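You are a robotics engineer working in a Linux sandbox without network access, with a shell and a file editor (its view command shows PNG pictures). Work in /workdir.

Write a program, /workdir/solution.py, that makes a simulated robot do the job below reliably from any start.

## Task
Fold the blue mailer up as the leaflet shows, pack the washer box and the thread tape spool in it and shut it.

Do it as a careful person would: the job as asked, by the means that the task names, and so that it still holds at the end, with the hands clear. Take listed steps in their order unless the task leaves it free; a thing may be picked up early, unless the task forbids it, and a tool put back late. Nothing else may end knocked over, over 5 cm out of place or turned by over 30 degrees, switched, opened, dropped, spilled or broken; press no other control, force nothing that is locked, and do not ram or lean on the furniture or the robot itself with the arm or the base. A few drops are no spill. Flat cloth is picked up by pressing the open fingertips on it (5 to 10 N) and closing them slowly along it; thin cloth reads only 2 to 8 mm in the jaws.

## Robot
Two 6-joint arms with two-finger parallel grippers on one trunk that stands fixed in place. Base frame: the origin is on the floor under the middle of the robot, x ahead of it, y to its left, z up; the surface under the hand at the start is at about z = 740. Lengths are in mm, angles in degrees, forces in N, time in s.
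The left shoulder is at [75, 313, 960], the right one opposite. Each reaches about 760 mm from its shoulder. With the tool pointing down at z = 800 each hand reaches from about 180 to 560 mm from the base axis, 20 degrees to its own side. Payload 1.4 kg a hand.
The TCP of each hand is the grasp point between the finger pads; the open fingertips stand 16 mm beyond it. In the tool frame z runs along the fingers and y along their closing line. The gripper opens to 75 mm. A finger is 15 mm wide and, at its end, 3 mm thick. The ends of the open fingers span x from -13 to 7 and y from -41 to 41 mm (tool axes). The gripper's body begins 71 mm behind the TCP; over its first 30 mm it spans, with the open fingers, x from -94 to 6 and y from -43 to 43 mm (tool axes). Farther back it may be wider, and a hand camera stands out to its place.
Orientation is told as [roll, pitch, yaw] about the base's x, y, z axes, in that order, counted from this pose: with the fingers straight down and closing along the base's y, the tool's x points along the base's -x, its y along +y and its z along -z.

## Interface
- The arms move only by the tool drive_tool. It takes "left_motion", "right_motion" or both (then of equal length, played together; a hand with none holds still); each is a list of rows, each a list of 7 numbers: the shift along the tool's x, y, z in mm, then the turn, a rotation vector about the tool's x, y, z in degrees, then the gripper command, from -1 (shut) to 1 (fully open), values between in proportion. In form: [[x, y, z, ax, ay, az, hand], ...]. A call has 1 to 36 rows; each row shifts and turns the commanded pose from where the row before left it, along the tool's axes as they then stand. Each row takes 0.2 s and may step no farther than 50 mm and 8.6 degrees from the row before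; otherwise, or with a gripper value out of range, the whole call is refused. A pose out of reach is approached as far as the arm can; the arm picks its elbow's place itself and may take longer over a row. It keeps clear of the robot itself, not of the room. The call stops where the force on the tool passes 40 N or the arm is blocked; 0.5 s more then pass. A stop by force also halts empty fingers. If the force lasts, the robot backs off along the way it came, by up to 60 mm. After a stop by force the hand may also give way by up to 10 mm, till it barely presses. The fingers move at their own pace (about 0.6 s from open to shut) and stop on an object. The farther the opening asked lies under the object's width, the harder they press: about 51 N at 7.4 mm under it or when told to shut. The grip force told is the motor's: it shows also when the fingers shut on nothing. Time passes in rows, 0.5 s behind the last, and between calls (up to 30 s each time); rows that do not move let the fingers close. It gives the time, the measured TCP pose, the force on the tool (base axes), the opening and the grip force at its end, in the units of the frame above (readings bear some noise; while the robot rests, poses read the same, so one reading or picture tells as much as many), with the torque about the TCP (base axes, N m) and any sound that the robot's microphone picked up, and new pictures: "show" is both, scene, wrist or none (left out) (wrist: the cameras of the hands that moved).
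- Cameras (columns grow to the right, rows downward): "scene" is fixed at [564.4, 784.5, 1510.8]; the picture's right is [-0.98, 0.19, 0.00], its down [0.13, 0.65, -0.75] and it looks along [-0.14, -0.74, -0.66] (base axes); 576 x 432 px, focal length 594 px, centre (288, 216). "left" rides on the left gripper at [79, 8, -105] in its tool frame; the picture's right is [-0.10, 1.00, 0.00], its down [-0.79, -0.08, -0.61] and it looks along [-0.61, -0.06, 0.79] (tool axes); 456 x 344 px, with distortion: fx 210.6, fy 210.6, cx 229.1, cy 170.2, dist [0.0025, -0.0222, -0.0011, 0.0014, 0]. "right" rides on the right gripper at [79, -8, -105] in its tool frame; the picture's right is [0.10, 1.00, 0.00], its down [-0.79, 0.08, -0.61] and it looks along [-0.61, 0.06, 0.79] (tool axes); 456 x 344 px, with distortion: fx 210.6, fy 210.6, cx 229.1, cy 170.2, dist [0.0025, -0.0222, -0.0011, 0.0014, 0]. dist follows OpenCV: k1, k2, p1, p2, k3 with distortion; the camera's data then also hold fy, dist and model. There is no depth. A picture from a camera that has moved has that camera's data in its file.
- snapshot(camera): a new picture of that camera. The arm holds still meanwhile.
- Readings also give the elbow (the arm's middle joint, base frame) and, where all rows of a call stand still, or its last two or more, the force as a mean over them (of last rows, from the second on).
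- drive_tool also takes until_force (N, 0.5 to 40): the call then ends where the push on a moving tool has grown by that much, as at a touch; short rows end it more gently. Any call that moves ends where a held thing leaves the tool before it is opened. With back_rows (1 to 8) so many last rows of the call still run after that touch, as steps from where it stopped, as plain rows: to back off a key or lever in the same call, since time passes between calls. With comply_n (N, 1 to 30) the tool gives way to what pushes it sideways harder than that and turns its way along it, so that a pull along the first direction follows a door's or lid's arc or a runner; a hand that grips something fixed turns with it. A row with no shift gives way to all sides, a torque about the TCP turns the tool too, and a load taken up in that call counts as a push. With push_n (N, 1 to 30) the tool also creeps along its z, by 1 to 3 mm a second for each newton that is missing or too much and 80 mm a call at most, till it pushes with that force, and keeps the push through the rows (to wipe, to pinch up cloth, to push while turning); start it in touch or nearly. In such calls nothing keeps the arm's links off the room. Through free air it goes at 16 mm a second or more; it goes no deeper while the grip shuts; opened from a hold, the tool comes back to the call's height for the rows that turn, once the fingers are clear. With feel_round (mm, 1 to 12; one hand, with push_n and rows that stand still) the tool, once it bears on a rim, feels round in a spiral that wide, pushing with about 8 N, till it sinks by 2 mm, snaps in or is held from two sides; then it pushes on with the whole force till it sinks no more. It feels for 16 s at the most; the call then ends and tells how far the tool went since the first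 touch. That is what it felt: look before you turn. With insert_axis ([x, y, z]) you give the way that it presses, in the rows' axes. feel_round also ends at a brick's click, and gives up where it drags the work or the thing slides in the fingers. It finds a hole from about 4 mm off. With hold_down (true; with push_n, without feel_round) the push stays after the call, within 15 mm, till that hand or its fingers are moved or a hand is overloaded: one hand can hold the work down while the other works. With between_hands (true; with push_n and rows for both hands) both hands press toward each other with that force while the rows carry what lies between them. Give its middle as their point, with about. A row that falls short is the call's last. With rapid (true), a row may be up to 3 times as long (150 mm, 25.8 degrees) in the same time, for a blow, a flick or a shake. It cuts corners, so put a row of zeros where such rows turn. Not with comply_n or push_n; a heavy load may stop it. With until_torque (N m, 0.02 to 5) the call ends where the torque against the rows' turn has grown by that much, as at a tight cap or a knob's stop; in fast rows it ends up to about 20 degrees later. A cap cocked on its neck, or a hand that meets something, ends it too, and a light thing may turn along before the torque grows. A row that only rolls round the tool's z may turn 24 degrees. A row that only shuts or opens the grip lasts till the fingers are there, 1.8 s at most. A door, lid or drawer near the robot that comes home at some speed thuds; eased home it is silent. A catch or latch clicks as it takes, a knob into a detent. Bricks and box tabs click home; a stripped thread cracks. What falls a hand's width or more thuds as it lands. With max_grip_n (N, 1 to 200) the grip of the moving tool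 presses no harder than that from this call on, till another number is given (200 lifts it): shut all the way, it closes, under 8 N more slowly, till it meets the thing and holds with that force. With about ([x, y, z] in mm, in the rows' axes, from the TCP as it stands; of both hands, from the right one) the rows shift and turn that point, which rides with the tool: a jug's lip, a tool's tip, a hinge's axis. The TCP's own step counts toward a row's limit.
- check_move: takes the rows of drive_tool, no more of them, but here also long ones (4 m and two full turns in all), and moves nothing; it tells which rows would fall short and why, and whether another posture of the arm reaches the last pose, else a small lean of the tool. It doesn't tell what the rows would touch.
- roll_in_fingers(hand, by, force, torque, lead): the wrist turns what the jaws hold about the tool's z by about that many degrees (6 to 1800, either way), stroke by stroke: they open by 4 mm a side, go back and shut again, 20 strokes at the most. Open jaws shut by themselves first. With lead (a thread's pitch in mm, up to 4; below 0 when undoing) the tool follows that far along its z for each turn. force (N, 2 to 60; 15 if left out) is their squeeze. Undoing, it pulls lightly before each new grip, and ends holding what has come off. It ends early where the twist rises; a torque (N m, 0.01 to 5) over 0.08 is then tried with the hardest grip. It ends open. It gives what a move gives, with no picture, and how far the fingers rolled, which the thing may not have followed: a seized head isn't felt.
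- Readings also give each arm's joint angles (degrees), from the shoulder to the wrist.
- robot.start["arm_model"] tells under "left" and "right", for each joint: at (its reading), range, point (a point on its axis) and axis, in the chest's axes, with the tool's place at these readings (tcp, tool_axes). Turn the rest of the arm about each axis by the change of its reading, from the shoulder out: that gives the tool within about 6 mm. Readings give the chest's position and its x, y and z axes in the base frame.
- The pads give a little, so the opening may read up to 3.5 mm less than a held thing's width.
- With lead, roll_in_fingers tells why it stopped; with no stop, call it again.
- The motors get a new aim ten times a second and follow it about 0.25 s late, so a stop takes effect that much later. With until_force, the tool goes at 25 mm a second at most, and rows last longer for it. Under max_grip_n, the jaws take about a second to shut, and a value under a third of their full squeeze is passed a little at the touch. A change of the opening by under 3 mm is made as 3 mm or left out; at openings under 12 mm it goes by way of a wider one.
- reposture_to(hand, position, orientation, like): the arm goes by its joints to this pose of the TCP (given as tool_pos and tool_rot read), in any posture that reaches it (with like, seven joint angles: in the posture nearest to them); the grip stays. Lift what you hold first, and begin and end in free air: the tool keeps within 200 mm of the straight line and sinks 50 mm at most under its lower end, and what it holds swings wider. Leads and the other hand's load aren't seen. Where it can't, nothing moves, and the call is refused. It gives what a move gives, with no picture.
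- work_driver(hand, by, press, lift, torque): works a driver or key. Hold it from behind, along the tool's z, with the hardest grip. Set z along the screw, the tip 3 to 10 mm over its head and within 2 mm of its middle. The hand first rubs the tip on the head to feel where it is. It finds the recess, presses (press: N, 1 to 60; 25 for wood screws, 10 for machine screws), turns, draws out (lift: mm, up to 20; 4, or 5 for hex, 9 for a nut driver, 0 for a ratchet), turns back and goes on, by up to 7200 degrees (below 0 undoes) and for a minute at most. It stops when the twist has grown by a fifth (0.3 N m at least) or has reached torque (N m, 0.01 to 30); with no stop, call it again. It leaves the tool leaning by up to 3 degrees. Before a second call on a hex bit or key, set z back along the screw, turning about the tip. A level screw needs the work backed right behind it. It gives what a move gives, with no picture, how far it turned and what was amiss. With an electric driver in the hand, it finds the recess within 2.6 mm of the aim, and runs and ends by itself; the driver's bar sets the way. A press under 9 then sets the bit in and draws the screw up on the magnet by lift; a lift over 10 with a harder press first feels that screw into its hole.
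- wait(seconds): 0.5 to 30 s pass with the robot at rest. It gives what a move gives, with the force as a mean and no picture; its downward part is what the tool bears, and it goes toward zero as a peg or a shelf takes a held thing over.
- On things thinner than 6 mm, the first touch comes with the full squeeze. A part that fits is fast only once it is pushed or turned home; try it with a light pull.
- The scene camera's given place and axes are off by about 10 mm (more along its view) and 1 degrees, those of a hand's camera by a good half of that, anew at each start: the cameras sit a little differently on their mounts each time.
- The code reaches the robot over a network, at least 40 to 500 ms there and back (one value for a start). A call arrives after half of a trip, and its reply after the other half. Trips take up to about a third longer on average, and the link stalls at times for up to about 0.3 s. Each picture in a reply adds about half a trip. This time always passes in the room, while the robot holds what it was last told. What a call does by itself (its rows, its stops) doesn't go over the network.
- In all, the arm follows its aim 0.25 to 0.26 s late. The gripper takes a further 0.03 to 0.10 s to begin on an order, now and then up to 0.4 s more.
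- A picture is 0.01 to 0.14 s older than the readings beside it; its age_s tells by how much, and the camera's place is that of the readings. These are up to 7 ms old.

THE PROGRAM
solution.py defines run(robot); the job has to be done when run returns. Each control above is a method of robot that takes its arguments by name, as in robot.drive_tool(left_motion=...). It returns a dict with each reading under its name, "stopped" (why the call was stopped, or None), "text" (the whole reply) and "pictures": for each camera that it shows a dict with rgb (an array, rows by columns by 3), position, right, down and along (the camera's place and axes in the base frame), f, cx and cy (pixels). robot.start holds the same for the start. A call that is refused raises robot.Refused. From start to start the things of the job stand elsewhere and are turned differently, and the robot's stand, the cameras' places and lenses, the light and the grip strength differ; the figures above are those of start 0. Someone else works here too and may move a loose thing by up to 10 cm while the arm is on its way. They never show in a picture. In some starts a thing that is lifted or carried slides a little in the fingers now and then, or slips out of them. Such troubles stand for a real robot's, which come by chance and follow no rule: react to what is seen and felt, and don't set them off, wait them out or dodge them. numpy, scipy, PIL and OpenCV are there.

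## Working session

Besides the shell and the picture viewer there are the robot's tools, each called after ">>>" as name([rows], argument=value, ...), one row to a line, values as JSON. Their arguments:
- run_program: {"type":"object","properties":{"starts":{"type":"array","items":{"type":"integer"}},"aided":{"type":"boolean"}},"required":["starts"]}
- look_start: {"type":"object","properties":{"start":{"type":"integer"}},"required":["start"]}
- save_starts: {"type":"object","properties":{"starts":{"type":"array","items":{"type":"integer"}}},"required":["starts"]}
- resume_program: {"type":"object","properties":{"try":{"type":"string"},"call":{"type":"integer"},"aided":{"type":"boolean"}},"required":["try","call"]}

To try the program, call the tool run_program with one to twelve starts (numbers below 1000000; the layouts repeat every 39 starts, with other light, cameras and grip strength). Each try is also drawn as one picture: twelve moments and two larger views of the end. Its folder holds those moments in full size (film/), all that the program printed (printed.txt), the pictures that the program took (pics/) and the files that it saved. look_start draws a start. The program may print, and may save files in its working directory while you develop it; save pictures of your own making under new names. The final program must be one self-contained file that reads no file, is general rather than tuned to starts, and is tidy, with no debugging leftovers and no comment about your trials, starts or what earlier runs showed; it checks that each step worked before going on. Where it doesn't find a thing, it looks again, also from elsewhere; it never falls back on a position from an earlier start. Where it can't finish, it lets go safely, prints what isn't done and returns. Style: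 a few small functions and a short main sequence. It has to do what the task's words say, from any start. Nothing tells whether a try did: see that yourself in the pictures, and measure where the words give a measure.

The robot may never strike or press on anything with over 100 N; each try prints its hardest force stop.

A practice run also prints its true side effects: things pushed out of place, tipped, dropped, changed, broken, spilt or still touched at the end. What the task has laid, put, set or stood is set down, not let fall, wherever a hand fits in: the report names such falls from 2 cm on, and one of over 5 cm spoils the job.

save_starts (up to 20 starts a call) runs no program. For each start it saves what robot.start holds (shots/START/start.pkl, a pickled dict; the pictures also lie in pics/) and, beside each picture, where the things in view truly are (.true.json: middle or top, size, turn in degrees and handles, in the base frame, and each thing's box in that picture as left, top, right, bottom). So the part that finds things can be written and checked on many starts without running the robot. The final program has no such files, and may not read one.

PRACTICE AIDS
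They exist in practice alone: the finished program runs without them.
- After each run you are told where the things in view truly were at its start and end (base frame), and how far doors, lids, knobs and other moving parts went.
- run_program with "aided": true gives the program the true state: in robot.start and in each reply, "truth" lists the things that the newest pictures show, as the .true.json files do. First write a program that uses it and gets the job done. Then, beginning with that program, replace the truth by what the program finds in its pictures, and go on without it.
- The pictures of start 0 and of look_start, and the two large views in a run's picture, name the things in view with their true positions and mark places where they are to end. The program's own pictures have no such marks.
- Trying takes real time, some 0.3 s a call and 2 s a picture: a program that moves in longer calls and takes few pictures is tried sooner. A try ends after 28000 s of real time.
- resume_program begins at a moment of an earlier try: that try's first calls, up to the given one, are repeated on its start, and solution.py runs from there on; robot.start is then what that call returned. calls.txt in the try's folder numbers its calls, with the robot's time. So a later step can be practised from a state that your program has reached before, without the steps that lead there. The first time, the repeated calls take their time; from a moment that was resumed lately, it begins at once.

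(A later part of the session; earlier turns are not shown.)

```bash
cd /workdir/src; cat vision.py cell.py
```

```text
# ---------------------------------------------------------------- vision

def shrunk(image, factor):
    return cv2.resize(image, None, fx=1 / factor, fy=1 / factor, interpolation=cv2.INTER_AREA)


def grown(mask, by):
    disc = cv2.getStructuringElement(cv2.MORPH_ELLIPSE, (2 * by + 1, 2 * by + 1))
    return cv2.dilate(np.uint8(mask), disc) > 0


def regrown(mask, *amounts):
    """The mask grown, or shrunk where an amount is below zero, by each amount in turn."""
    for by in amounts:
        mask = grown(mask, by) if by > 0 else ~grown(~mask, -by)
    return mask


class View:
    """A hand's picture, rid of distortion."""

    def __init__(self, arm, other, picture):
        self.arm, self.gap, self.other = arm, arm.opening, copy(other)
        self.q = inverse(arm.side, camera_frame(picture) @ inv(arm.told_mount))
        self.K = np.array([[picture["f"], 0, picture["cx"]], [0, picture["fy"], picture["cy"]], [0, 0, 1]])
        self.rgb = cv2.undistort(picture["rgb"], self.K, np.array(picture["dist"]))

    @cached_property
    def known(self):
        """The pixels that neither a hand nor the dark robot covers."""
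        to_camera = inv(self.pose()) @ self.other.pose()
        hands = [apply(inv(self.arm.mount), part) for part in finger_parts(self.gap) + HAND[:1]]
        hands += [apply(to_camera, part) for part in finger_parts(self.other.opening) + HAND]
        dark = (self.rgb.max(2) < 60) & (self.tint(2, 0) < self.arm.cast - .25)
        hidden = (self.paint(hands) > 0) | (cv2.blur(np.float32(dark), (5, 5)) > .7) | ~self.rgb.any(2)
        return np.float32(~grown(hidden, 4))

    @cached_property
    def blue(self):
        return self.matte(self.tint(2, 0) > self.arm.cast - .18)

    def tint(self, a, b):
        """By what share one colour channel outweighs another."""
        rgb = cv2.GaussianBlur(np.float32(self.rgb), (0, 0), .6)
        return (rgb[..., a] - rgb[..., b]) / (rgb[..., a] + rgb[..., b] + 6)

    def matte(self, mask):
        """The mask with soft edges, where the colour is a mixture of the colours on either side."""
        def around(core):
            core = np.float32(core)[..., None]
            return cv2.GaussianBlur(rgb * core, (0, 0), 1.5) / (cv2.GaussianBlur(core, (0, 0), 1.5)[..., None] + 1e-9)
        rgb = np.float32(self.rgb)
        inner, outer = around(mask), around(~grown(mask, 1) | ~mask & regrown(mask, 1, -2))
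        share = ((rgb - outer) * (inner - outer)).sum(2) / (((inner - outer) ** 2).sum(2) + 1)
        return np.float32(np.where(grown(mask, 2) & grown(~mask, 1), np.clip(share, 0, 1), mask))

    def pose(self):
        return self.arm.pose(self.q) @ frame(turn(self.arm.errors[12:], 1)) @ self.arm.mount

    def pixels(self, points, zoom=1):
        """Where points in the camera's frame show."""
        rays = points[..., :2] / np.maximum(points[..., 2:], 8)
        return (rays * self.K.diagonal()[:2] + self.K[:2, 2] + .5) * zoom - .5

    def canvas(self, zoom):
        return np.zeros(np.int32(np.array(self.rgb.shape[:2]) * zoom), np.uint8)

    def paint(self, solids, zoom=1):
        """The silhouette of convex sets of points in the camera's frame."""
        image = self.canvas(zoom)
        for solid in solids:
            if solid[:, 2].max() > 8:
                cv2.fillPoly(image, [cv2.convexHull(np.int32(self.pixels(solid, zoom) * 16))], 255, shift=4)
        return image

    def paint_mailer(self, frames, zoom=1):
        """Where panels, placed in the camera's frame, would show blue: on their faces, but not on cut edges."""
        own = frames[RIM_PANEL]
        corners = RIM_CORNERS @ own[:, :3, :3].transpose(0, 2, 1) + own[:, None, :3, 3]
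        pixels, image = np.int32(self.pixels(corners, zoom) * 16), self.canvas(zoom)
        middles, back = corners.mean(1), inv(frames)
        for index, height in enumerate(back[:, 2, 3]):
            cv2.fillPoly(image, [pixels[RIM_PANEL == index, 3 if height > THICK / 2 else 0]], 255, shift=4)
        cuts = np.flatnonzero(RIM_IS_CUT & (np.einsum("nij,nj,ni->n", own[:, :3, :3], RIM_NORMAL, middles) < 0))
        rays, eye = middles[cuts] @ back[:, :3, :3].transpose(0, 2, 1), back[:, None, :3, 3]
        reach, panels = (THICK / 2 - eye[..., 2]) / (rays[..., 2] + 1e-9), np.arange(len(frames))[:, None]
        hides = (reach > 0) & (reach < .99) & (panel_at(eye + reach[..., None] * rays) == panels + 1)
        cv2.fillPoly(image, pixels[cuts[~(hides & (panels != RIM_PANEL[cuts])).any(0)]], 0, shift=4)
        return image

    def point_at(self, pixel, height):
        """The point at this height over the table that shows at this pixel."""
        camera = self.pose()
        ray = camera[:3, :3] @ inv(self.K) @ [*pixel, 1]
        return camera[:3, 3] + ray * (TABLE + height - camera[2, 3]) / min(ray[2], -.01)

    def from_above(self, image, height=0):
        """An image of this view as it maps onto the table's grid."""
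        points = apply(inv(self.pose()), GRID + height * UP)
        mapped = cv2.remap(np.float32(image), np.float32(self.pixels(points)), None, cv2.INTER_LINEAR)
        return mapped * (points[..., 2] > 8)


def align(scenes, spread, step, blurs):
    """The parameters, expected within spread of zero, with which painted images match seen ones best, and the
    information that the images give on them. A scene is a seen image, where it is known, a function that paints
    it and the parameters that this takes. A step moves the painted edges by about a pixel."""
    v, prior = np.zeros(len(spread)), np.diag(np.power(spread, -2.))
    for blur in blurs:
        information, pull = np.zeros_like(prior), -prior @ v
        for seen, known, paint, used in scenes:
            def painted(change=0):
                return shrunk(paint((v + change)[used], 4 / blur), 4) * weight / 255

            def soft(image):
                return cv2.GaussianBlur(image, (0, 0), 1).ravel()
            weight = shrunk(known, blur)
            miss = soft(shrunk(seen * known, blur) - painted())
            J = np.array([soft(painted(h) - painted(-h)) / h.sum() / 2 for h in np.diag(step)[used] * blur / 2])
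            weighted = J * .5 * min(blur, 3) ** 3 / (1 + (miss / .35) ** 2) ** 2
            information[np.ix_(used, used)] += weighted @ J.T
            pull[used] += weighted @ miss
        v = v + np.linalg.solve(information + prior, pull)
    return v, information


def find_mount(views):
    """Where the camera truly sits on the hand, from the open fingers, which are dark in all these views."""
    view, light = views[0], np.float32(np.max([v.rgb.max(2) for v in views], 0))
    parts, mount = finger_parts(view.gap)[:-2], view.arm.mount
    around, within = (f(cv2.blur(light, (2, 2)), np.ones((7, 7))) for f in (cv2.dilate, cv2.erode))
    dark = np.where(around - within > 60, np.clip((around - light) / (around - within + 1), 0, 1), light < 110)
    known = grown(view.paint([apply(inv(mount), part) for part in parts[:-4]]), 22)
    known[int(len(known) * .62):] = False

    def paint(v, zoom):
        return view.paint([apply(inv(mount @ twist(v)), part) for part in parts], zoom)
    v, _ = align([(np.float32(dark), np.float32(known), paint, range(6))], [5, 5, 5, .5, .5, .5],
                 [.7, .7, 1.5, .3, .3, .8], (8, 8, 8, 4, 4, 2, 2, 1, 1, 1))
    return mount @ twist(v)


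def search_mailer(views, pose, likely, creases):
    """The mailer's rough pose, the rough angles of these creases and their mismatch, by ever smaller trials.
    It takes a clearly better match to bring a crease far from its likely angle."""
    scenes, angles = [(view, inv(view.pose()), shrunk(view.blue, 2), shrunk(view.known, 2)) for view in views], likely

    def mismatch(pose, angles):
        frames, doubt = pose @ panel_frames(angles), sum(min(abs(angles[c] - likely[c]) / 130, .3) for c in creases)
        return (1 + doubt) * np.mean([(known * (seen - view.paint_mailer(to_camera @ frames, .5) / 255) ** 2).sum()
                                      for view, to_camera, seen, known in scenes])
    moves = np.vstack([np.zeros(3), np.eye(3), -np.eye(3)])
    for step in [40] * 5 + [20] * 5 + [10] * 4 + [5] * 3:
        poses = [pose @ twist(step * np.array([x, y, 0, 0, 0, yaw / 3])) for x, y, yaw in moves]
        pose = min(poses, key=lambda each: mismatch(each, angles) + step * (each is not poses[0]))
    for step, crease in product((40, 20, 10), creases):
        tries = [{**angles, crease: np.clip(angles[crease] + d * step, 0, 135)} for d in (0, -2, -1, 1, 2)]
        angles = min(tries, key=lambda each: mismatch(pose, each))
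    return pose, angles, mismatch(pose, angles)


def agreement(view, painted, seen):
    """The share of the painted and the nearby seen pixels that coincide."""
    painted = painted > 127
    return (view.known * seen * painted).sum() / ((view.known * np.maximum(seen, painted) * grown(painted, 10)).sum() + 20)


def fit_mailer(views, pose, angles, doubts):
    """The mailer's pose on the table and its crease angles, of which those in doubts may be off by so much."""
    n = 3 + len(doubts)

    def state(v):
        return pose @ twist([*v[:2], 0, 0, 0, v[2]]), {**angles, **{c: angles[c] + d for c, d in zip(doubts, v[3:])}}

    def scene(index, view):
        def paint(v, zoom):
            placed, bent = state(v)
            return view.paint_mailer(twist(v[n:]) @ to_camera @ placed @ panel_frames(bent), zoom)
        to_camera = inv(view.pose())
        return view.blue, view.known, paint, np.r_[:n, n + 6 * index:n + 6 * index + 6]
    v, _ = align([scene(*each) for each in enumerate(views)],
                 [30, 30, 12, *doubts.values()] + [1, 1, 1, .25, .25, .25] * len(views),
                 [1.5, 1.5, .7] + [2] * len(doubts) + [1.5, 1.5, 3, .3, .3, .7] * len(views), (8, 8, 8, 4, 4, 2, 2, 1))
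    return state(v)


def sight(view, pose):
    """The view, the flat blank's frame as the camera sees it, and the weight of that."""
    seen, frames = inv(view.pose()) @ pose, panel_frames({})
    scene = view.blue, view.known, lambda v, zoom: view.paint_mailer(seen @ twist(v) @ frames, zoom), range(6)
    v, information = align([scene], [20, 20, 10, 2.5, 2.5, 4], [1.2, 1.2, 1.5, .6, .6, .5], (8, 8, 8, 8, 4, 4, 2, 2, 1, 1))
    doubt = 1.5 * inv(information + 1e-4 * np.eye(6)) + np.diag([1, 1, 1, .2, .2, .2]) ** 2
    return view, seen @ twist(v), np.linalg.cholesky(inv(doubt)).T


ERROR_SPREAD = np.array([.4, 1, 1, 2, .8, 2.5, 3, 3, 3, .3, .7, .2, .3, .3, .3])      # joints, stand, camera's turn


def calibrate(arms, groups, poses):
    """Sets the arms' errors so that the sights of each group agree on where the blank lay, and gives these poses."""
    def misses(v):
        arms[1].errors, arms[-1].errors = v[:15], v[15:30]
        offs = [(inv(view.pose() @ seen) @ flat(*lay), weight)
                for group, lay in zip(groups, v[30:].reshape(-1, 3)) for view, seen, weight in group]
        return np.ravel([weight @ np.r_[off[:3, 3], rotvec(off[:3, :3])] for off, weight in offs])
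    v = np.concatenate([arms[1].errors, arms[-1].errors, *map(place, poses)])
    prior, miss = np.diag([*ERROR_SPREAD ** -2] * 2 + [1e-6] * (len(v) - 30)), misses(v)
    J = np.array([misses(v + h) - miss for h in np.eye(len(v)) / 10]) * 10
    for usual in (3000, 300, 100, 30, 20, 20, 20):
        weighted = J / np.repeat(1 + ((miss.reshape(-1, 6) ** 2).sum(1) / usual) ** 2, 6)
        v = v - np.linalg.solve(weighted @ J.T + prior, weighted @ miss + prior @ v)
        miss = misses(v)
    return [flat(*lay) for lay in v[30:].reshape(-1, 3)]


# ---------------------------------------------------------------- the table, as a grid of cells

CELL = 4
GRID = np.dstack([*np.mgrid[60:860:CELL, -640:760:CELL], np.full((200, 350), TABLE)])


def mosaic(views, images, height=0):
    """The mean of these views' images on the table's grid, and where any of them knows the table."""
    weights = [v.from_above(v.known, height) / norm(GRID - v.pose()[:3, 3], axis=2) ** 4 for v in views]
    total = sum(weights)
    return sum(w * v.from_above(i, height) for w, v, i in zip(weights, views, images)) / (total + 1e-20), total > 0


def footprint(pose):
    """The cells that the flat blank covers at this pose."""
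    return panel_at(apply(inv(pose), GRID)) > 0


def find_blank(views):
    """The rough pose of the flat blank, by its outline in the views' blue, or None."""
    blue, known = mosaic(views, [v.blue for v in views])
    around = np.dstack([*np.mgrid[-280:281:CELL, -280:281:CELL], np.zeros((141, 141))])
    best = (0, None)
    for yaw in range(-180, 180, 4):
        shape = np.float32(panel_at(around @ turn(UP, yaw)) > 0)
        score = cv2.filter2D(np.float32((2 * blue - 1) * known), -1, shape / shape.sum(), borderType=0)
        best = max(best, (score.max(), flat(*GRID.reshape(-1, 3)[score.argmax(), :2], yaw)), key=lambda b: b[0])
    return best[1] if best[0] > .35 else None


def wood(view, ring):
    """How much each pixel looks like the table's top in this ring of cells, which is yellower than the floor."""
    _, green, blue = cv2.split(cv2.blur(np.float32(view.rgb), (3, 3)))
    yellow, tint = green - blue, view.tint(1, 2)
    seen = ring & (view.from_above(view.known) > .9) & (view.from_above(yellow) > 15)
    if seen.sum() < 400:
        return None
    level, hue = (np.percentile(view.from_above(image)[seen], 65) for image in (yellow, tint))
    return np.clip(yellow / level * 2.5 - 1.1, 0, 1) * (tint < hue + .08)


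class Table:
    """The table's near edge, and how far each cell lies from any edge or large thing."""

    def __init__(self, views, blank):
        under = grown(footprint(blank), 3)
        tops = {view: top for view in views if (top := wood(view, grown(under, 25) & ~under)) is not None}
        bare, yellow = mosaic(tops, tops.values())[0] > .4, mosaic(views, [view.tint(1, 2) for view in views])[0]
        cloth = regrown(yellow > np.median(yellow[bare]) + .06, 4, -13, 11)
        free = regrown(under | bare, -2, 13, -11) & ~cloth
        self.room = CELL * cv2.distanceTransform(np.uint8(free), cv2.DIST_L2, 5)
        for _ in range(2):
            top, known = mosaic(tops, tops.values())
            used = known & ~under & (norm(GRID - blank[:3, 3], axis=2) < 520)
            self.inward, self.edge = max(self.edges(GRID[used], top[used]), key=lambda edge: edge[0])[1:]
            tops = {view: top for view, top in tops.items() if self.depth(view.pose()[:3, 3]) > 0} or tops

    @staticmethod
    def edges(points, top):
        """For each direction, the sharpest step from no table to table along it."""
        for heading in range(-80, 81):
            inward = np.array([cos(heading), sin(heading), 0])
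            bins = np.int32(np.clip(points @ inward / CELL, 0, 150))
            sums, counts = (np.convolve(np.bincount(bins, w, 151), np.ones(5), "valid") for w in (top, None))
            steps = (sums[5:] / (counts[5:] + 60) + (counts[:-5] - sums[:-5]) / (counts[:-5] + 60))[10:120]
            yield steps.max(), inward, (steps.argmax() + 15) * CELL

    def depth(self, points):
        """How far points lie within the near edge."""
        return np.asarray(points) @ self.inward - self.edge

    def room_at(self, points):
        cells = np.round((np.asarray(points)[..., :2] - GRID[0, 0, :2]) / CELL)
        return self.room[tuple(np.int32(np.clip(cells, 0, np.array(self.room.shape) - 1)).T)]


# ---------------------------------------------------------------- the goods

class Good:
    """A thing to pack: its outline and height, the width at which it is gripped, by how much at least
    its hue differs from the mailer's, and which pixels of a view have its colour."""

    def __init__(self, name, outline, height, width, hue, shows):
        self.name, self.height, self.width, self.hue, self.shows = name, height, width, hue, shows
        self.solid, self.round = np.array([(x, y, z) for x, y in outline for z in (0, height)]), len(outline) > 4


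GOODS = (Good("thread tape spool", [(26 * cos(a), 26 * sin(a)) for a in range(0, 360, 15)], 16, 52, .05,
              lambda view: (view.blue > .5) & (view.tint(2, 1) > .08)),
         Good("washer box", list(product((-32.5, 32.5), (-22.5, 22.5))), 18, 45, -.15,
              lambda view: (view.tint(1, 0) > .08) & (view.tint(1, 2) > 0)))


def fit_good(view, good, point, unknown):
    """How well the good's outline fits what stands out from the wood near this point, and its pose then."""
    def paint(pose, zoom=1):
        return view.paint([apply(inv(view.pose()) @ pose, good.solid)], zoom)
    poses = [flat(*point[:2], yaw) for yaw in range(0, 180, 180 if good.round else 15)]
    near, warmth = grown(paint(poses[0]), 25) & ~unknown, view.tint(0, 2)
    seen = view.matte((warmth < np.percentile(warmth[near], 75) - .11) & ~unknown)
    pose = max(poses, key=lambda each: agreement(view, paint(each), seen))
    scene = seen, view.known * ~unknown, lambda v, zoom: paint(pose @ twist([*v[:3], 0, 0, v[3]]), zoom), range(4)
    v, _ = align([scene], [15, 15, 2, .1 if good.round else 15], [1.5, 1.5, 1.5, 3], (4, 4, 4, 2, 2, 2, 1, 1))
    pose = pose @ twist([*v[:3], 0, 0, v[3]])
    return agreement(view, paint(pose), seen), pose


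def find_good(views, good, table, frames):
    """The good's pose on the table, beside the mailer whose panels lie at these frames, or None."""
    blobs = []
    for view in views:
        mailer = grown(view.paint_mailer(inv(view.pose()) @ frames), 5)
        _, _, stats, middles = cv2.connectedComponentsWithStats(np.uint8(grown(good.shows(view) * view.known * ~mailer, 2)))
        for area, middle in zip(stats[1:, 4], middles[1:]):
            point = view.point_at(middle, good.height - 4)
            if 500 < area * (norm(point - view.pose()[:3, 3]) / view.K[0, 0]) ** 2 < 9000 and table.room_at(point) > 8:
                blobs.append((area, view, point, mailer))
    for _, view, point, mailer in sorted(blobs, key=lambda blob: -blob[0])[:8]:
        fit, pose = fit_good(view, good, point, mailer)
        if fit > .72:
            return flat(*place(pose))
    return None


def find_inside(views, good, box):
    """Where in the open box the good lies, in the box's frame, or None."""
    points, shares = apply(inv(box), GRID), []
    for view in views:
        hue = view.tint(2, 1)
        odd = (hue - np.median(hue[view.blue * view.known > .9])) / good.hue > 1
        within = view.from_above(odd, good.height + THICK) * (abs(points[..., :2]) < [70, 46]).all(2)
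        shares.append(cv2.blur(within, (11, 11)))
    share = np.max(shares, 0)
    return points.reshape(-1, 3)[share.argmax()] if share.max() > .5 else None


# ---------------------------------------------------------------- the robot at work

class Trouble(Exception):
    """A step has gone wrong."""


def check(condition, otherwise):
    if not condition:
        raise Trouble(otherwise)


def sided(box, side):
    """The mailer's frame, mirrored so that x points to this side."""
    return box @ np.diag([side, 1, 1, 1])


def home(box, side):
    """Where a hand waits beside the mailer, and sees all of it."""
    return aim(sided(box, side), [190, -50, 150], [.62, -.2, .75], [0, -1, 0], 75, pace=40)


class Cell:
    """The robot, and what it knows of the table and the things on it."""

    def __init__(self, robot):
        self.robot, self.arms = robot, {side: Arm(side, robot.start) for side in NAME}
        self.angles, self.goods, self.sights, self.lays = dict.fromkeys(PANELS, 0), {}, [], []
        self.clicked, self.tries, self.free_half = False, 0, 1
        self.box = self.table = self.bench = self.edge_pose = self.turning = self.holder = self.grip = self.held = None

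    def listen(self, reply):
        self.clicked |= "click" in str(reply.get("heard"))
        return reply

    def take_in(self, reply):
        self.listen(reply)
        for arm in self.arms.values():
            arm.read(reply)
        if self.holder:
            self.box = flat(*place(self.arms[self.holder].pose() @ self.grip))

    def play(self, legs, options):
        """Drives the arms along legs, each an aim for either or both, and gives those that a stop has left over."""
        rows, owners, held = {side: [] for side in legs[0]}, [], {side: arm.aim for side, arm in self.arms.items()}
        for index, leg in enumerate(legs):
            owners += [index] * max(self.arms[side].count(each) for side, each in leg.items())
            for side, each in leg.items():
                rows[side] += self.arms[side].rows(each, owners.count(index))
        for first in range(0, len(owners), 36):
            motions = {NAME[side] + "_motion": each[first:first + 36] for side, each in rows.items()}
            reply = self.robot.drive_tool(**motions, **options)
            self.take_in(reply)
            stop = reply["stopped"] and reply["text"]
            if stop or any("out of reach" in key for key in reply):
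                row = re.search(r"stopped in row (\d+)", stop or "")
                legs = legs[owners[min(first + (int(row[1]) - 1 if row else 36), len(owners) - 1)]:]
                for side, arm in self.arms.items():
                    arm.restart(legs[0].get(side, held[side]).gap)
                check(not stop or "left the tool" in stop, reply["stopped"])
                return [{**held, **leg} for leg in legs]
        return []

    def move(self, ways, **options):
        """Takes the hands through their lists of aims, in step with each other."""
        count = max(map(len, ways.values()))
        legs = [{side: way[min(i, len(way) - 1)] for side, way in ways.items()} for i in range(count)]
        for _ in range(3):
            legs, options = self.play(legs, options), {}
            if not legs:
                return
        check(all(norm(self.arms[side].pose()[:3, 3] - each.pose[:3, 3]) < 25 for side, each in legs[-1].items()),
              "a hand can't get to its place")

    def go(self, side, *aims, **options):
        self.move({side: aims}, **options)

    def rest(self, ways):
        """Takes the hands along these ways to their waiting places."""
        self.move({side: [*way, home(self.bench, side)] for side, way in ways.items()})
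        for side in ways:
            self.arms[side].restart(75, self.arms[side].lead)

    def wait(self, seconds):
        self.take_in(self.robot.wait(seconds=seconds))

    def hold(self, side):
        """From now on the mailer goes with this hand, or with none."""
        self.holder = side
        if side:
            self.grip, self.held = inv(self.arms[side].pose()) @ self.box, self.arms[side].aim

    def work(self, *aims):
        """Moves the free hand while the holding one bears up against its push."""
        def braced(each):
            point, level = each.pose[:3, 3], each.load[:3] * [1, 1, 0]
            _, back, up = apply(inv(self.box), point)
            lever = self.box[:3, 1] * (back - 54) * (up > 80)
            torque = np.cross(point - self.held.pose[:3, 3], level) + np.cross(lever, each.load[:3] - level)
            return Aim(self.held.pose, self.held.gap, self.held.load - np.r_[level, torque], each.pace)
        self.move({-self.holder: aims, self.holder: [braced(each) for each in aims]})

    def view(self, side):
        reply = self.listen(self.robot.snapshot(camera=NAME[side]))
        return View(self.arms[side], self.arms[-side], reply["pictures"][NAME[side]])

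    def tour(self, F, stations):
        """Both hands' views from these stations, each a point and the directions of wrist and camera."""
        views = []
        for station in stations:
            self.move({side: [aim(F @ np.diag([side, 1, 1, 1]), *station, 75, pace=45)] for side in NAME})
            views += [self.view(side) for side in NAME]
        return views

    def see_blank(self, views):
        """Finds the flat blank in these views, and learns the arms' errors from all that has been seen of it."""
        pose = search_mailer(views, self.box, {}, ())[0]
        self.sights.append([sight(view, pose) for view in views])
        self.lays = calibrate(self.arms, self.sights, self.lays + [pose])
        self.box, self.table = self.lays[-1], Table([view for view, *_ in self.sights[0]], self.lays[0])

    def look(self, *guesses):
        """Finds the mailer and its angles with the free hands' cameras, given likely angles of the worked creases."""
        views, worked = [self.view(side) for side in NAME if side != self.holder], guesses[0] if guesses else {}
        found = [search_mailer(views, self.box, {**self.angles, **guess}, worked) for guess in guesses or [{}]]
        pose, angles, _ = min(found, key=lambda each: each[2])
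        doubts = {crease: 15 if crease in worked else 3 for crease in PANELS if crease != "floor"}
        self.box, self.angles = fit_mailer(views, pose, angles, doubts)
        self.hold(self.holder)
        return views
```

```bash
cd /workdir/src; sed -n 1,400p steps.py
```

```text
# ---------------------------------------------------------------- looking round

STANDS = [frame(p=shift) @ flat(0, 0, -90) for shift in ((0, 0, 0), (60, 120, 60), (90, -60, 60))]
SURVEY = (([340, 350, 230], [0, -.2, 1], [1, -.2, 0]), ([140, 380, 230], [.25, -.2, 1], [1, -.2, 0]),
          ([260, 450, 220], [0, -.35, 1], [0, -1, 0]))
WORK_VIEWS = (([130, -40, 110], [.15, -.5, .85], [0, -1, 0]), ([135, 0, 150], [0, -.2, 1], [1, 0, 0]),
              ([190, 20, 120], [.55, .1, .83], [-1, 0, 0]), ([130, 0, 120], [.5, 0, .85], [1, 0, 0]),
              ([190, -50, 150], [.62, -.2, .75], [0, -1, 0]))


def survey(cell):
    """Finds the blank, the table and the goods, and chooses where to work."""
    views = []
    for stand in STANDS:
        views += cell.tour(stand, SURVEY)
        for arm in cell.arms.values():
            own = [view for view in views if view.arm is arm]
            tints = np.array([view.tint(2, 0) for view in own])
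            arm.mount, arm.cast = find_mount(own), np.median([arm.cast, *tints[tints > .17]])
        if (blank := find_blank(views)) is not None:
            break
    check(blank is not None, "the blank isn't to be seen")
    cell.box = blank
    cell.see_blank(views)
    cell.goods = {good: find_good(views, good, cell.table, cell.box @ panel_frames({})) for good in GOODS}
    cell.bench, cell.edge_pose = choose_bench(cell.table), choose_edge_pose(cell.table)
    cell.turning = choose_turning_place(cell.table, cell.box, cell.edge_pose)


def choose_bench(table):
    """The pose for folding: between the arms, well on the table, and with room for the right forearm."""
    def amiss(bench):
        rooms = table.depth(bench[:3, 3]), *table.room_at(apply(bench, [[70, 0, 0], [260, 130, 0]]))
        return abs(bench[1, 3]) + np.maximum(np.subtract([80, 60, 50], rooms), 0) @ [9, 9, 3]
    return min((flat(400, y, -90 + y / 10) for y in range(-160, 61, 4)), key=amiss)


def at_edge(table, x, yaw):
    """The blank's pose with its front wall over the table's edge, this far along the edge."""
    along = np.cross(UP, table.inward)
    return flat(*(x * along - table.inward * (table.depth(turn(UP, yaw) @ [HOOK_X, -112, 0]) + OVERHANG))[:2], yaw)


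def crowding(table, points):
    """About how many of these points lie on or beside something that stands on the table."""
    return np.sum(np.clip(1 - table.room_at(points) / 20, 0, 1) * (table.depth(points) > 35))


def choose_edge_pose(table):
    """The pose at the edge that leaves the arms the most leeway for swinging the floor up."""
    def score(box):
        rim = apply(box, RIM_START)
        ease = min(*(leeway(-1, each.pose) for each in swing_aims(box)), leeway(1, hold_back_wall(box, 60).pose),
                   leeway(1, hold_back_wall(box, 5).pose), (rim[RIM_START[:, 1] < 54, 0].min() - 150) / 2)
        return min(ease, 15) - abs(place(box)[2] - square) / 10 - crowding(table, rim) / 3
    square = np.degrees(np.arctan2(-table.inward[0], table.inward[1]))
    return max((at_edge(table, x, square + d) for x in range(-100, 440, 20) for d in range(-28, 29, 7)), key=score)


# ---------------------------------------------------------------- sliding the blank

MIDDLE = frame(p=[0, 50, 0])
PRESS_POINTS = [(0, -60), (0, 20), (0, 100), (0, 210)] + [(s * x, y) for s in NAME for x, y in ((150, 0), (60, 165), (60, -50))]


def route(box, goal, turning):
    """The blank's poses after each stroke on its way to the goal. A wide turn is made at the turning place."""
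    here, end, lays = place(box @ MIDDLE), place(goal @ MIDDLE), []
    while not lays or norm(way) > 1:
        way = end - here
        way[2] = (way[2] + 180) % 360 - 180
        if abs(way[2]) > 30:
            way[:2] = turning[:2] - here[:2]
            way[2] *= norm(way[:2]) < 90
        here = here + way / max(1, norm(way[:2]) / 80, abs(way[2]) / 22)
        lays.append(flat(*here) @ inv(MIDDLE))
    return lays


def choose_turning_place(table, box, goal):
    """Where to turn the blank, so that it sweeps nothing away and doesn't hang far over the edge."""
    def cost(turning):
        lays = route(box, goal, turning)
        rims = np.vstack([apply(lay, RIM_START) for lay in lays])
        return len(lays) + crowding(table, rims) / 3 + np.sum(table.depth(rims) < -50) / 15
    middle, along = apply(goal, MIDDLE[:3, 3]), np.cross(UP, table.inward)
    return min((middle + x * along + y * table.inward for x in range(-200, 41, 40) for y in range(0, 101, 20)), key=cost)


def press(side, point, height, force=(0, 0, 0), pace=25):
    """Closed fingertips over a point of the table, leaning back as far as the reach asks."""
    reach = (point - shoulder(side)) * [1, 1, 0]
    wrist = UP - unit(reach) * np.interp(norm(reach), [380, 650], [0, .8]) + [0, -.25 * side, 0]
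    return aim(np.eye(4), point + height * UP, wrist, [-.3, -side, 0], force=force, pace=pace)


def choose_press_points(table, box, target):
    """For each hand where a stroke starts and ends, allowing for slip: far apart, on the table and within reach."""
    def ease(side, ends):
        poses = [press(side, end, 5).pose for end in ends]
        return min(*(leeway(side, pose) for pose in poses), *(table.room_at(ends) - 25),
                   *(440 - table.depth(apply(pose, np.vstack(HAND))).max() for pose in poses))

    def score(pair):
        (right, _, right_ease), (left, _, left_ease) = pair
        gap = clearance(press(1, right[0], 5).pose, apply(press(-1, left[0], 5).pose, np.vstack(HAND)))
        gap = min(gap - 60, (left - right)[:, 1].min() - 70)
        return 30 * min(right_ease, left_ease, gap / 3, 10) + norm(left[0] - right[0])
    ends = [np.array([apply(pose, [*point, 0]) for pose in (box, target)]) for point in PRESS_POINTS]
    ends = [np.array([start, end + (end - start) * (.15 + 9 / max(norm(end - start), 6))]) for start, end in ends]
    options = [[(each, side, ease(side, each)) for each in ends] for side in NAME]
    return {side: each for each, side, _ in max(product(*options), key=score)}


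def stroke(cell, target):
    """Presses on the blank with both hands and slides it toward the target."""
    points, ways = choose_press_points(cell.table, cell.box, target), {}
    for side, (start, end) in points.items():
        pull = 3.5 * (end - start) / max(norm(end - start), 10) - 9 * UP
        ways[side] = [press(side, start, 70, pace=45), press(side, start, 8), press(side, start, 4, -9 * UP, 10),
                      press(side, start, 4, pull), press(side, end, 4, pull, 12), press(side, end, 5, pace=10),
                      press(side, end, 30, pace=15), press(side, end - [0, 70 * side, 0], 130, pace=40).opened(75)]
    cell.move(ways)
    cell.box = target
    cell.see_blank([cell.view(side) for side in NAME])


def lies_at_edge(cell):
    off = place(inv(cell.edge_pose) @ cell.box)
    return abs(off[0]) < 20 and abs(off[2]) < 5 and abs(cell.table.depth(apply(cell.box, [HOOK_X, -112, 0])) + OVERHANG) < 8


def slide_to_edge(cell):
    for _ in range(20):
        along = cell.edge_pose[:3, 3] @ np.cross(UP, cell.table.inward)
        cell.edge_pose = at_edge(cell.table, along, place(cell.edge_pose)[2])
        if lies_at_edge(cell):
            return
        stroke(cell, route(cell.box, cell.edge_pose, cell.turning)[0])
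    raise Trouble("the blank doesn't slide to the table's edge")


def measure_arms(cell):
    """Learns the arms' errors in the postures of the work."""
    cell.see_blank(cell.tour(cell.bench, WORK_VIEWS))


# ---------------------------------------------------------------- front and back wall

HOOK_X, OVERHANG, SWING = -50, 42, 104


def walled(box, side, wall, angle):
    """A wall's frame: x along its crease toward this side, y into the box and z up the wall."""
    R = [[1, 0, 0], [0, -wall * sin(angle), wall * cos(angle)], [0, cos(angle), sin(angle)]]
    return sided(box, side) @ frame(R, [0, wall * 53.9, 1.5])


def tipped(box, angle):
    """The mailer's frame with the floor swung up about the back crease."""
    return box @ hinge([0, 53.9, 1.5], [-1, 0, 0], angle)


def hold_back_wall(box, height, force=0):
    return aim(box, [55, 84, height], [.55, .58, .6], [1, 0, 0], force=[0, 0, -force])


def hook(box, angle, force=0, slope=60):
    """The left hand's lower finger under the front wall, with the floor swung up by this angle."""
    def ray(a):
        return np.array([0, -cos(a), sin(a)])
    point = [HOOK_X, 53.9, 1.5] + 165.8 * ray(angle) - 1.5 * ray(angle + 90) - 25 * ray(max(angle, slope))
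    push = force * (ray(angle + 90) - ray(angle) * (angle < slope))
    return aim(box, point, ray(slope), [-1, 0, 0], 72, UP, push, pace=14)


def wall_grip(box, side, angle, gap=0, press=0, torque=0, tilt=38, pace=14):
    """A hand's pinch on the front wall, which presses the box down and bends the wall inward."""
    F = walled(box, side, -1, angle)
    down = F[:3, :3].T @ [0, 0, -press]
    return aim(F, [44, 0, 34], tilted(tilt), [1, 0, 0], gap, None, down, np.cross([0, 0, -34], down) - [torque, 0, 0], pace)


def swing_aims(box):
    """The left hand's chief poses while it swings the floor up and lays it down again."""
    return [hook(box, 0).shifted(box[:3, :3] @ [0, -28, -4]), *(hook(box, angle) for angle in (0, 50, SWING)),
            *(wall_grip(tipped(box, angle), -1, 62 - angle, tilt=24) for angle in (57, 0))]


def pinches_card(cell, side):
    return 1 < cell.arms[side].opening < 7


def swing_floor(cell):
    """Creases the back wall: the right hand holds it down, and the left one swings the floor up over it."""
    slide_to_edge(cell)
    box, under = cell.box, hook(cell.box, 0)
    cell.go(1, hold_back_wall(box, 12).shifted(110 * UP, 40), hold_back_wall(box, 30), hold_back_wall(box, 9),
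            hold_back_wall(box, 5, 11))
    cell.go(-1, *(under.shifted(box[:3, :3] @ by, pace) for by, pace in
                  (([0, -28, 150], 40), ([0, -28, 40], 35), ([0, -28, -4], 15), ([0, 0, -4], 10))),
            *(hook(box, angle, .7 + angle / 130) for angle in np.linspace(10, SWING, 9)))
    cell.wait(3)
    cell.go(-1, hook(box, 85), hook(box, 65), *(wall_grip(tipped(box, 57), -1, 3, gap, tilt=24) for gap in (66, 20, 0, 0)))
    check(pinches_card(cell, -1), "the front wall wasn't caught")
    lifted = hold_back_wall(box, 15)
    cell.rest({1: [hold_back_wall(box, 9), lifted, lifted.backed(60)]})


def crease_front(cell):
    """Lays the floor down by the pinched front wall, takes it to the bench and bends that wall well over."""
    def grip(box, angle, **options):
        return wall_grip(box, -1, angle, tilt=24, **options)
    box, turned = cell.box, cell.bench @ frame(turn(UP, 24))
    way = inv(box) @ turned
    way = np.r_[way[:3, 3], rotvec(way[:3, :3])]
    cell.go(-1, *(grip(tipped(box, angle), 62 - angle, press=1) for angle in (45, 33, 20)),
            grip(box, 65, press=2, torque=100),
            *(grip(box @ twist(way * share), 85, press=2, torque=130) for share in np.linspace(0, 1, 5)),
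            *(grip(turned, angle, press=1 + angle / 50, torque=2.1 * angle) for angle in (100, 115, 128, 140)))
    cell.wait(11)
    cell.box = cell.bench @ frame(turn(UP, -10))
    cell.go(-1, grip(turned, 115, press=1, torque=100), grip(turned, 88, press=1), grip(cell.box, 88, press=1),
            grip(cell.box, 85))
    let_go(cell, -1)
    cell.look({"front": 81, "back": 45})


def let_go(cell, side, distance=70, gap=30):
    """Opens a hand and draws it back."""
    cell.hold(None)
    here = cell.arms[side].aim
    slack = Aim(here.pose, gap)
    cell.rest({side: [here.opened(here.gap), slack, slack.backed(distance), slack.backed(distance).shifted(40 * UP)]})


def crease_back(cell):
    """Bends the back wall well over by its right ear."""
    def grip(angle, gap=0, torque=0, out=0, pace=14):
        F = walled(box, 1, 1, angle)
        down = F[:3, :3].T @ [0, 0, -torque / 108 - (torque > 0)]
        return aim(F, [104 + out, 0, 33 + out / 4], tilted(30), [-1, 0, 0], gap, None, down,
                   np.cross([0, 0, -33], down) - [torque, 0, 0], pace)
    box, rest = cell.box, cell.angles["back"]
    first = max(rest, 47) + 10
    cell.go(1, grip(80, 45, out=90, pace=40), grip(first, 45, out=45, pace=30), grip(first, 45, pace=20),
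            grip(first), grip(first))
    check(pinches_card(cell, 1), "the back wall wasn't caught")
    cell.go(1, *(grip(angle, torque=4 * (angle - max(rest, angle / 2))) for angle in np.linspace(first + 15, 140, 5)))
    cell.wait(11)
    cell.rest({1: [grip(110, torque=100), grip(84), grip(84, 30), grip(84, 30, out=45, pace=30),
                   grip(84, 30, out=90, pace=40)]})
    cell.look({"back": 78})


def take_front_wall(cell, side):
    """One hand takes the box by its front wall and holds it at the bench."""
    if cell.holder == side:
        return
    if cell.holder:
        let_go(cell, cell.holder)
        cell.look()
    around = wall_grip(cell.box, side, cell.angles["front"], 36, pace=20)
    cell.go(side, around.backed(70).shifted(50 * UP, 40), around.backed(45), around, around.opened(0),
            wall_grip(cell.box, side, 88, press=1), wall_grip(cell.bench, side, 88, press=2))
    check(pinches_card(cell, side), "the front wall wasn't caught")
    cell.box, cell.angles["front"] = cell.bench, 88
    cell.hold(side)
    cell.look()


def back_to_bench(cell):
    """Slides the box back if it has wandered from the bench."""
    off = place(inv(cell.bench) @ cell.box)
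    if norm(off[:2]) > 25 or abs(off[2]) > 8:
        take_front_wall(cell, -1)
        let_go(cell, -1)
        cell.look()


# ---------------------------------------------------------------- ears and sides

def fold_ear(cell, side, wall):
    """Pokes an ear far inward, so that it springs back to square. At first its wall comes along."""
    def poke(angle, force=0, clear=0):
        F = walled(cell.box, side, wall, np.interp(angle, [70, 110], [90, rest]))
        normal = np.array([-sin(angle), cos(angle), 0])
        height = np.interp(angle, [40, 70, 130], [25, 17, 8]) if wall > 0 else 17
        lean = np.interp(angle, [0, 60, 150], [-.05, .05, .45])
        return aim(F, [85 + 36 * cos(angle), 36 * sin(angle), height] - (5 + clear) * normal,
                   tilted(np.interp(height, [17, 25], [35, 41])) + [0, lean, 0], [-1, 0, 0],
                   force=force * (normal - .35 * UP * (angle > 95)), pace=14)
    take_front_wall(cell, -side)
    ear, rest = named(side, WALL[wall] + " ear"), cell.angles[WALL[wall]]
    before, after = poke(0, clear=12 + .7 * (90 - rest)), poke(85, clear=8)
    cell.go(side, before.backed(70, 40), before.backed(35), before,
            *(poke(angle, np.interp(angle, [0, 20, 150], [0, 1.6, 2.4])) for angle in np.linspace(20, 150, 7)))
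    cell.wait(6)
    cell.rest({side: [poke(125, 1), poke(105), after, after.backed(70)]})
    cell.look({ear: 88})
    check(cell.angles[ear] > 65, "an ear doesn't stay in")


ROLL = ((45, 50, 40), (70, 48, 40), (100, 45, 39), (115, 42, 38), (130, 38, 37), (145, 33, 36), (160, 30, 32))


def on_inner_wall(raised, bent, out):
    """A point on the inner wall's outside, with the outer wall raised and the inner one bent over by these angles."""
    legs = ((58, raised), (7, raised + bent / 2), (out, raised + bent), (2, raised + bent - 90))
    return np.array([88.2, 0, 1.5]) + sum(length * tilted(90 - angle) for length, angle in legs)


def astride(F, point, tilt, gap, force=(0, 0, 0), pace=12):
    """A hand astride a side of the box, with its inner finger at this point."""
    wrist = tilted(tilt) * cos(32) + [0, -sin(32), 0]
    return aim(F, point, wrist, [0, -1, 0], gap, tilted(90 + tilt), force, pace=pace)


def raise_side(cell, side):
    """The holding hand rolls the box a little, the other gets under the lifted side and raises it."""
    def rolled(share):
        return wall_grip(frame(p=8 * share * UP) @ box @ hinge([-side * 88.2, 0, 0], [0, -side, 0], 15 * share), -side, 88)
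    box, F, under = cell.box, sided(cell.box, side), on_inner_wall(20, 15, 40)
    cell.go(-side, rolled(.5), rolled(1))
    cell.go(side, astride(F, under + [70, 0, 25], 58, 0, pace=40), astride(F, under + [40, 0, -4], 58, 0, pace=25),
            astride(F, under, 58, 0, pace=20))
    cell.go(-side, rolled(.5), wall_grip(box, -side, 88, press=3))
    cell.go(side, *(astride(F, on_inner_wall(raised, bent, 42), 55, gap, raised / 80 * tilted(-raised - bent))
                    for raised, bent, gap in ((36, 14, 0), (52, 15, 20), (68, 16, 40), (84, 20, 54))))


def rolling(box, side, bent, prop, out, raised=90, loose=0):
    """One finger props the outer wall so high up, and the other rolls the inner wall over and down."""
    point = on_inner_wall(raised, bent, out)
    span = point - ([88.2, 0, 0] + prop * tilted(90 - raised) + 2 * tilted(180 - raised))
    return astride(sided(box, side), point + loose / 2 * unit(span), np.degrees(np.arctan2(span[2], -span[0])),
                   norm(span) + loose, np.array([-1.2 * (bent < 90), 0, -bent / 50]) * (not loose))


def around_lid(box, side, angle, gap, out=0, pace=20):
    return aim(walled(box, side, 1, angle), [62 + out, 0, 112 + out / 3], tilted(70), UP, gap, pace=pace)


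def hold_upright(cell, side):
    """One hand sets the back wall upright, so that its ear is out of the way, and holds the box by the lid."""
    cell.go(side, *(around_lid(cell.box, side, *each) for each in
                    ((88, 70, 95, 40), (80, 70, 80), (80, 70), (84, 8), (92, 8), (92, 0))))
    check(pinches_card(cell, side), "the lid wasn't caught")
    cell.hold(side)


def seat_tabs(cell, side):
    """Pinches the inner wall to the outer one; then the inner finger alone drags its tabs down into their slots."""
    def inner(x, height, gap, out=0, down=0):
        return astride(F, [x, 0, height], 0, gap, [out, down / 4, -down])
    F = sided(cell.box, side)
    cell.go(side, inner(57, 24, 30, 0, 1), inner(51, 15, 36, 0, 1), inner(49, 4, 38, 0, 3))
    height = cell.arms[side].pose()[2, 3] - TABLE + 10
    cell.go(side, *(inner(87 - gap, height, gap) for gap in (38, 24, 15, 9, 9, 9)))
    cell.work(inner(78, height, 9, 4, 2), inner(78, height, 15, 4, 3), *[inner(78, height, 15, 4.5, 16)] * 3)
    free = inner(55, height, 60)
    cell.work(inner(78, height, 15, 2, 8), inner(72, height, 22, 0, 3), free, free.shifted(75 * UP, 25))


def press_side(cell, side):
    """Presses on top of a side with the fingers' slanting edge, so that its tabs click home."""
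    def top(height, force=0, pace=20):
        return aim(sided(cell.box, side), [62, -4, height], tilted(37) + [0, -.12, 0], [-1, 0, 0],
                   force=[0, 0, -force], pace=pace)
    cell.go(side, top(85).backed(45), top(80), top(62, 2, 10), top(61, 24))
    cell.wait(1.5)
    cell.rest({side: [top(61, 2), top(85), top(85).backed(45)]})


def fold_side(cell, side):
    """Raises the outer wall, and locks the inner wall over the ears."""
    def state(*angles):
        return {named(side, part): angle for part, angle in zip(("outer", "top", "inner"), angles)}
    sprung = state(52, 48, 63)
    take_front_wall(cell, -side)
    if cell.angles[named(side, "outer")] < 25:
        cell.clicked = False
        raise_side(cell, side)
        cell.go(side, *(rolling(cell.box, side, *each) for each in ROLL[:3]))
    else:
        above = [rolling(cell.box, side, 85, 45, 39, raised, 14 * (raised < 55)) for raised in (54, 60, 75, 90)]
        cell.go(side, above[0].backed(60, 40), *above, rolling(cell.box, side, *ROLL[2]))
    cell.angles.update(sprung)
    if cell.angles[named(-side, "outer")] < 80:
        let_go(cell, -side)
        hold_upright(cell, -side)
    cell.go(side, *(rolling(cell.box, side, *each) for each in ROLL[3:]))
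    cell.wait(4)
    seat_tabs(cell, side)
    press_side(cell, side)
    let_go(cell, -side, 95, 50)
    cell.angles.update(dict.fromkeys(WALL.values(), 88 if cell.clicked or cell.angles[named(-side, "outer")] > 80 else 82))
    cell.look(*[state(90, 90, 90)] if cell.clicked else [sprung, state(0, 0, 0), state(90, 80, 100)])
```

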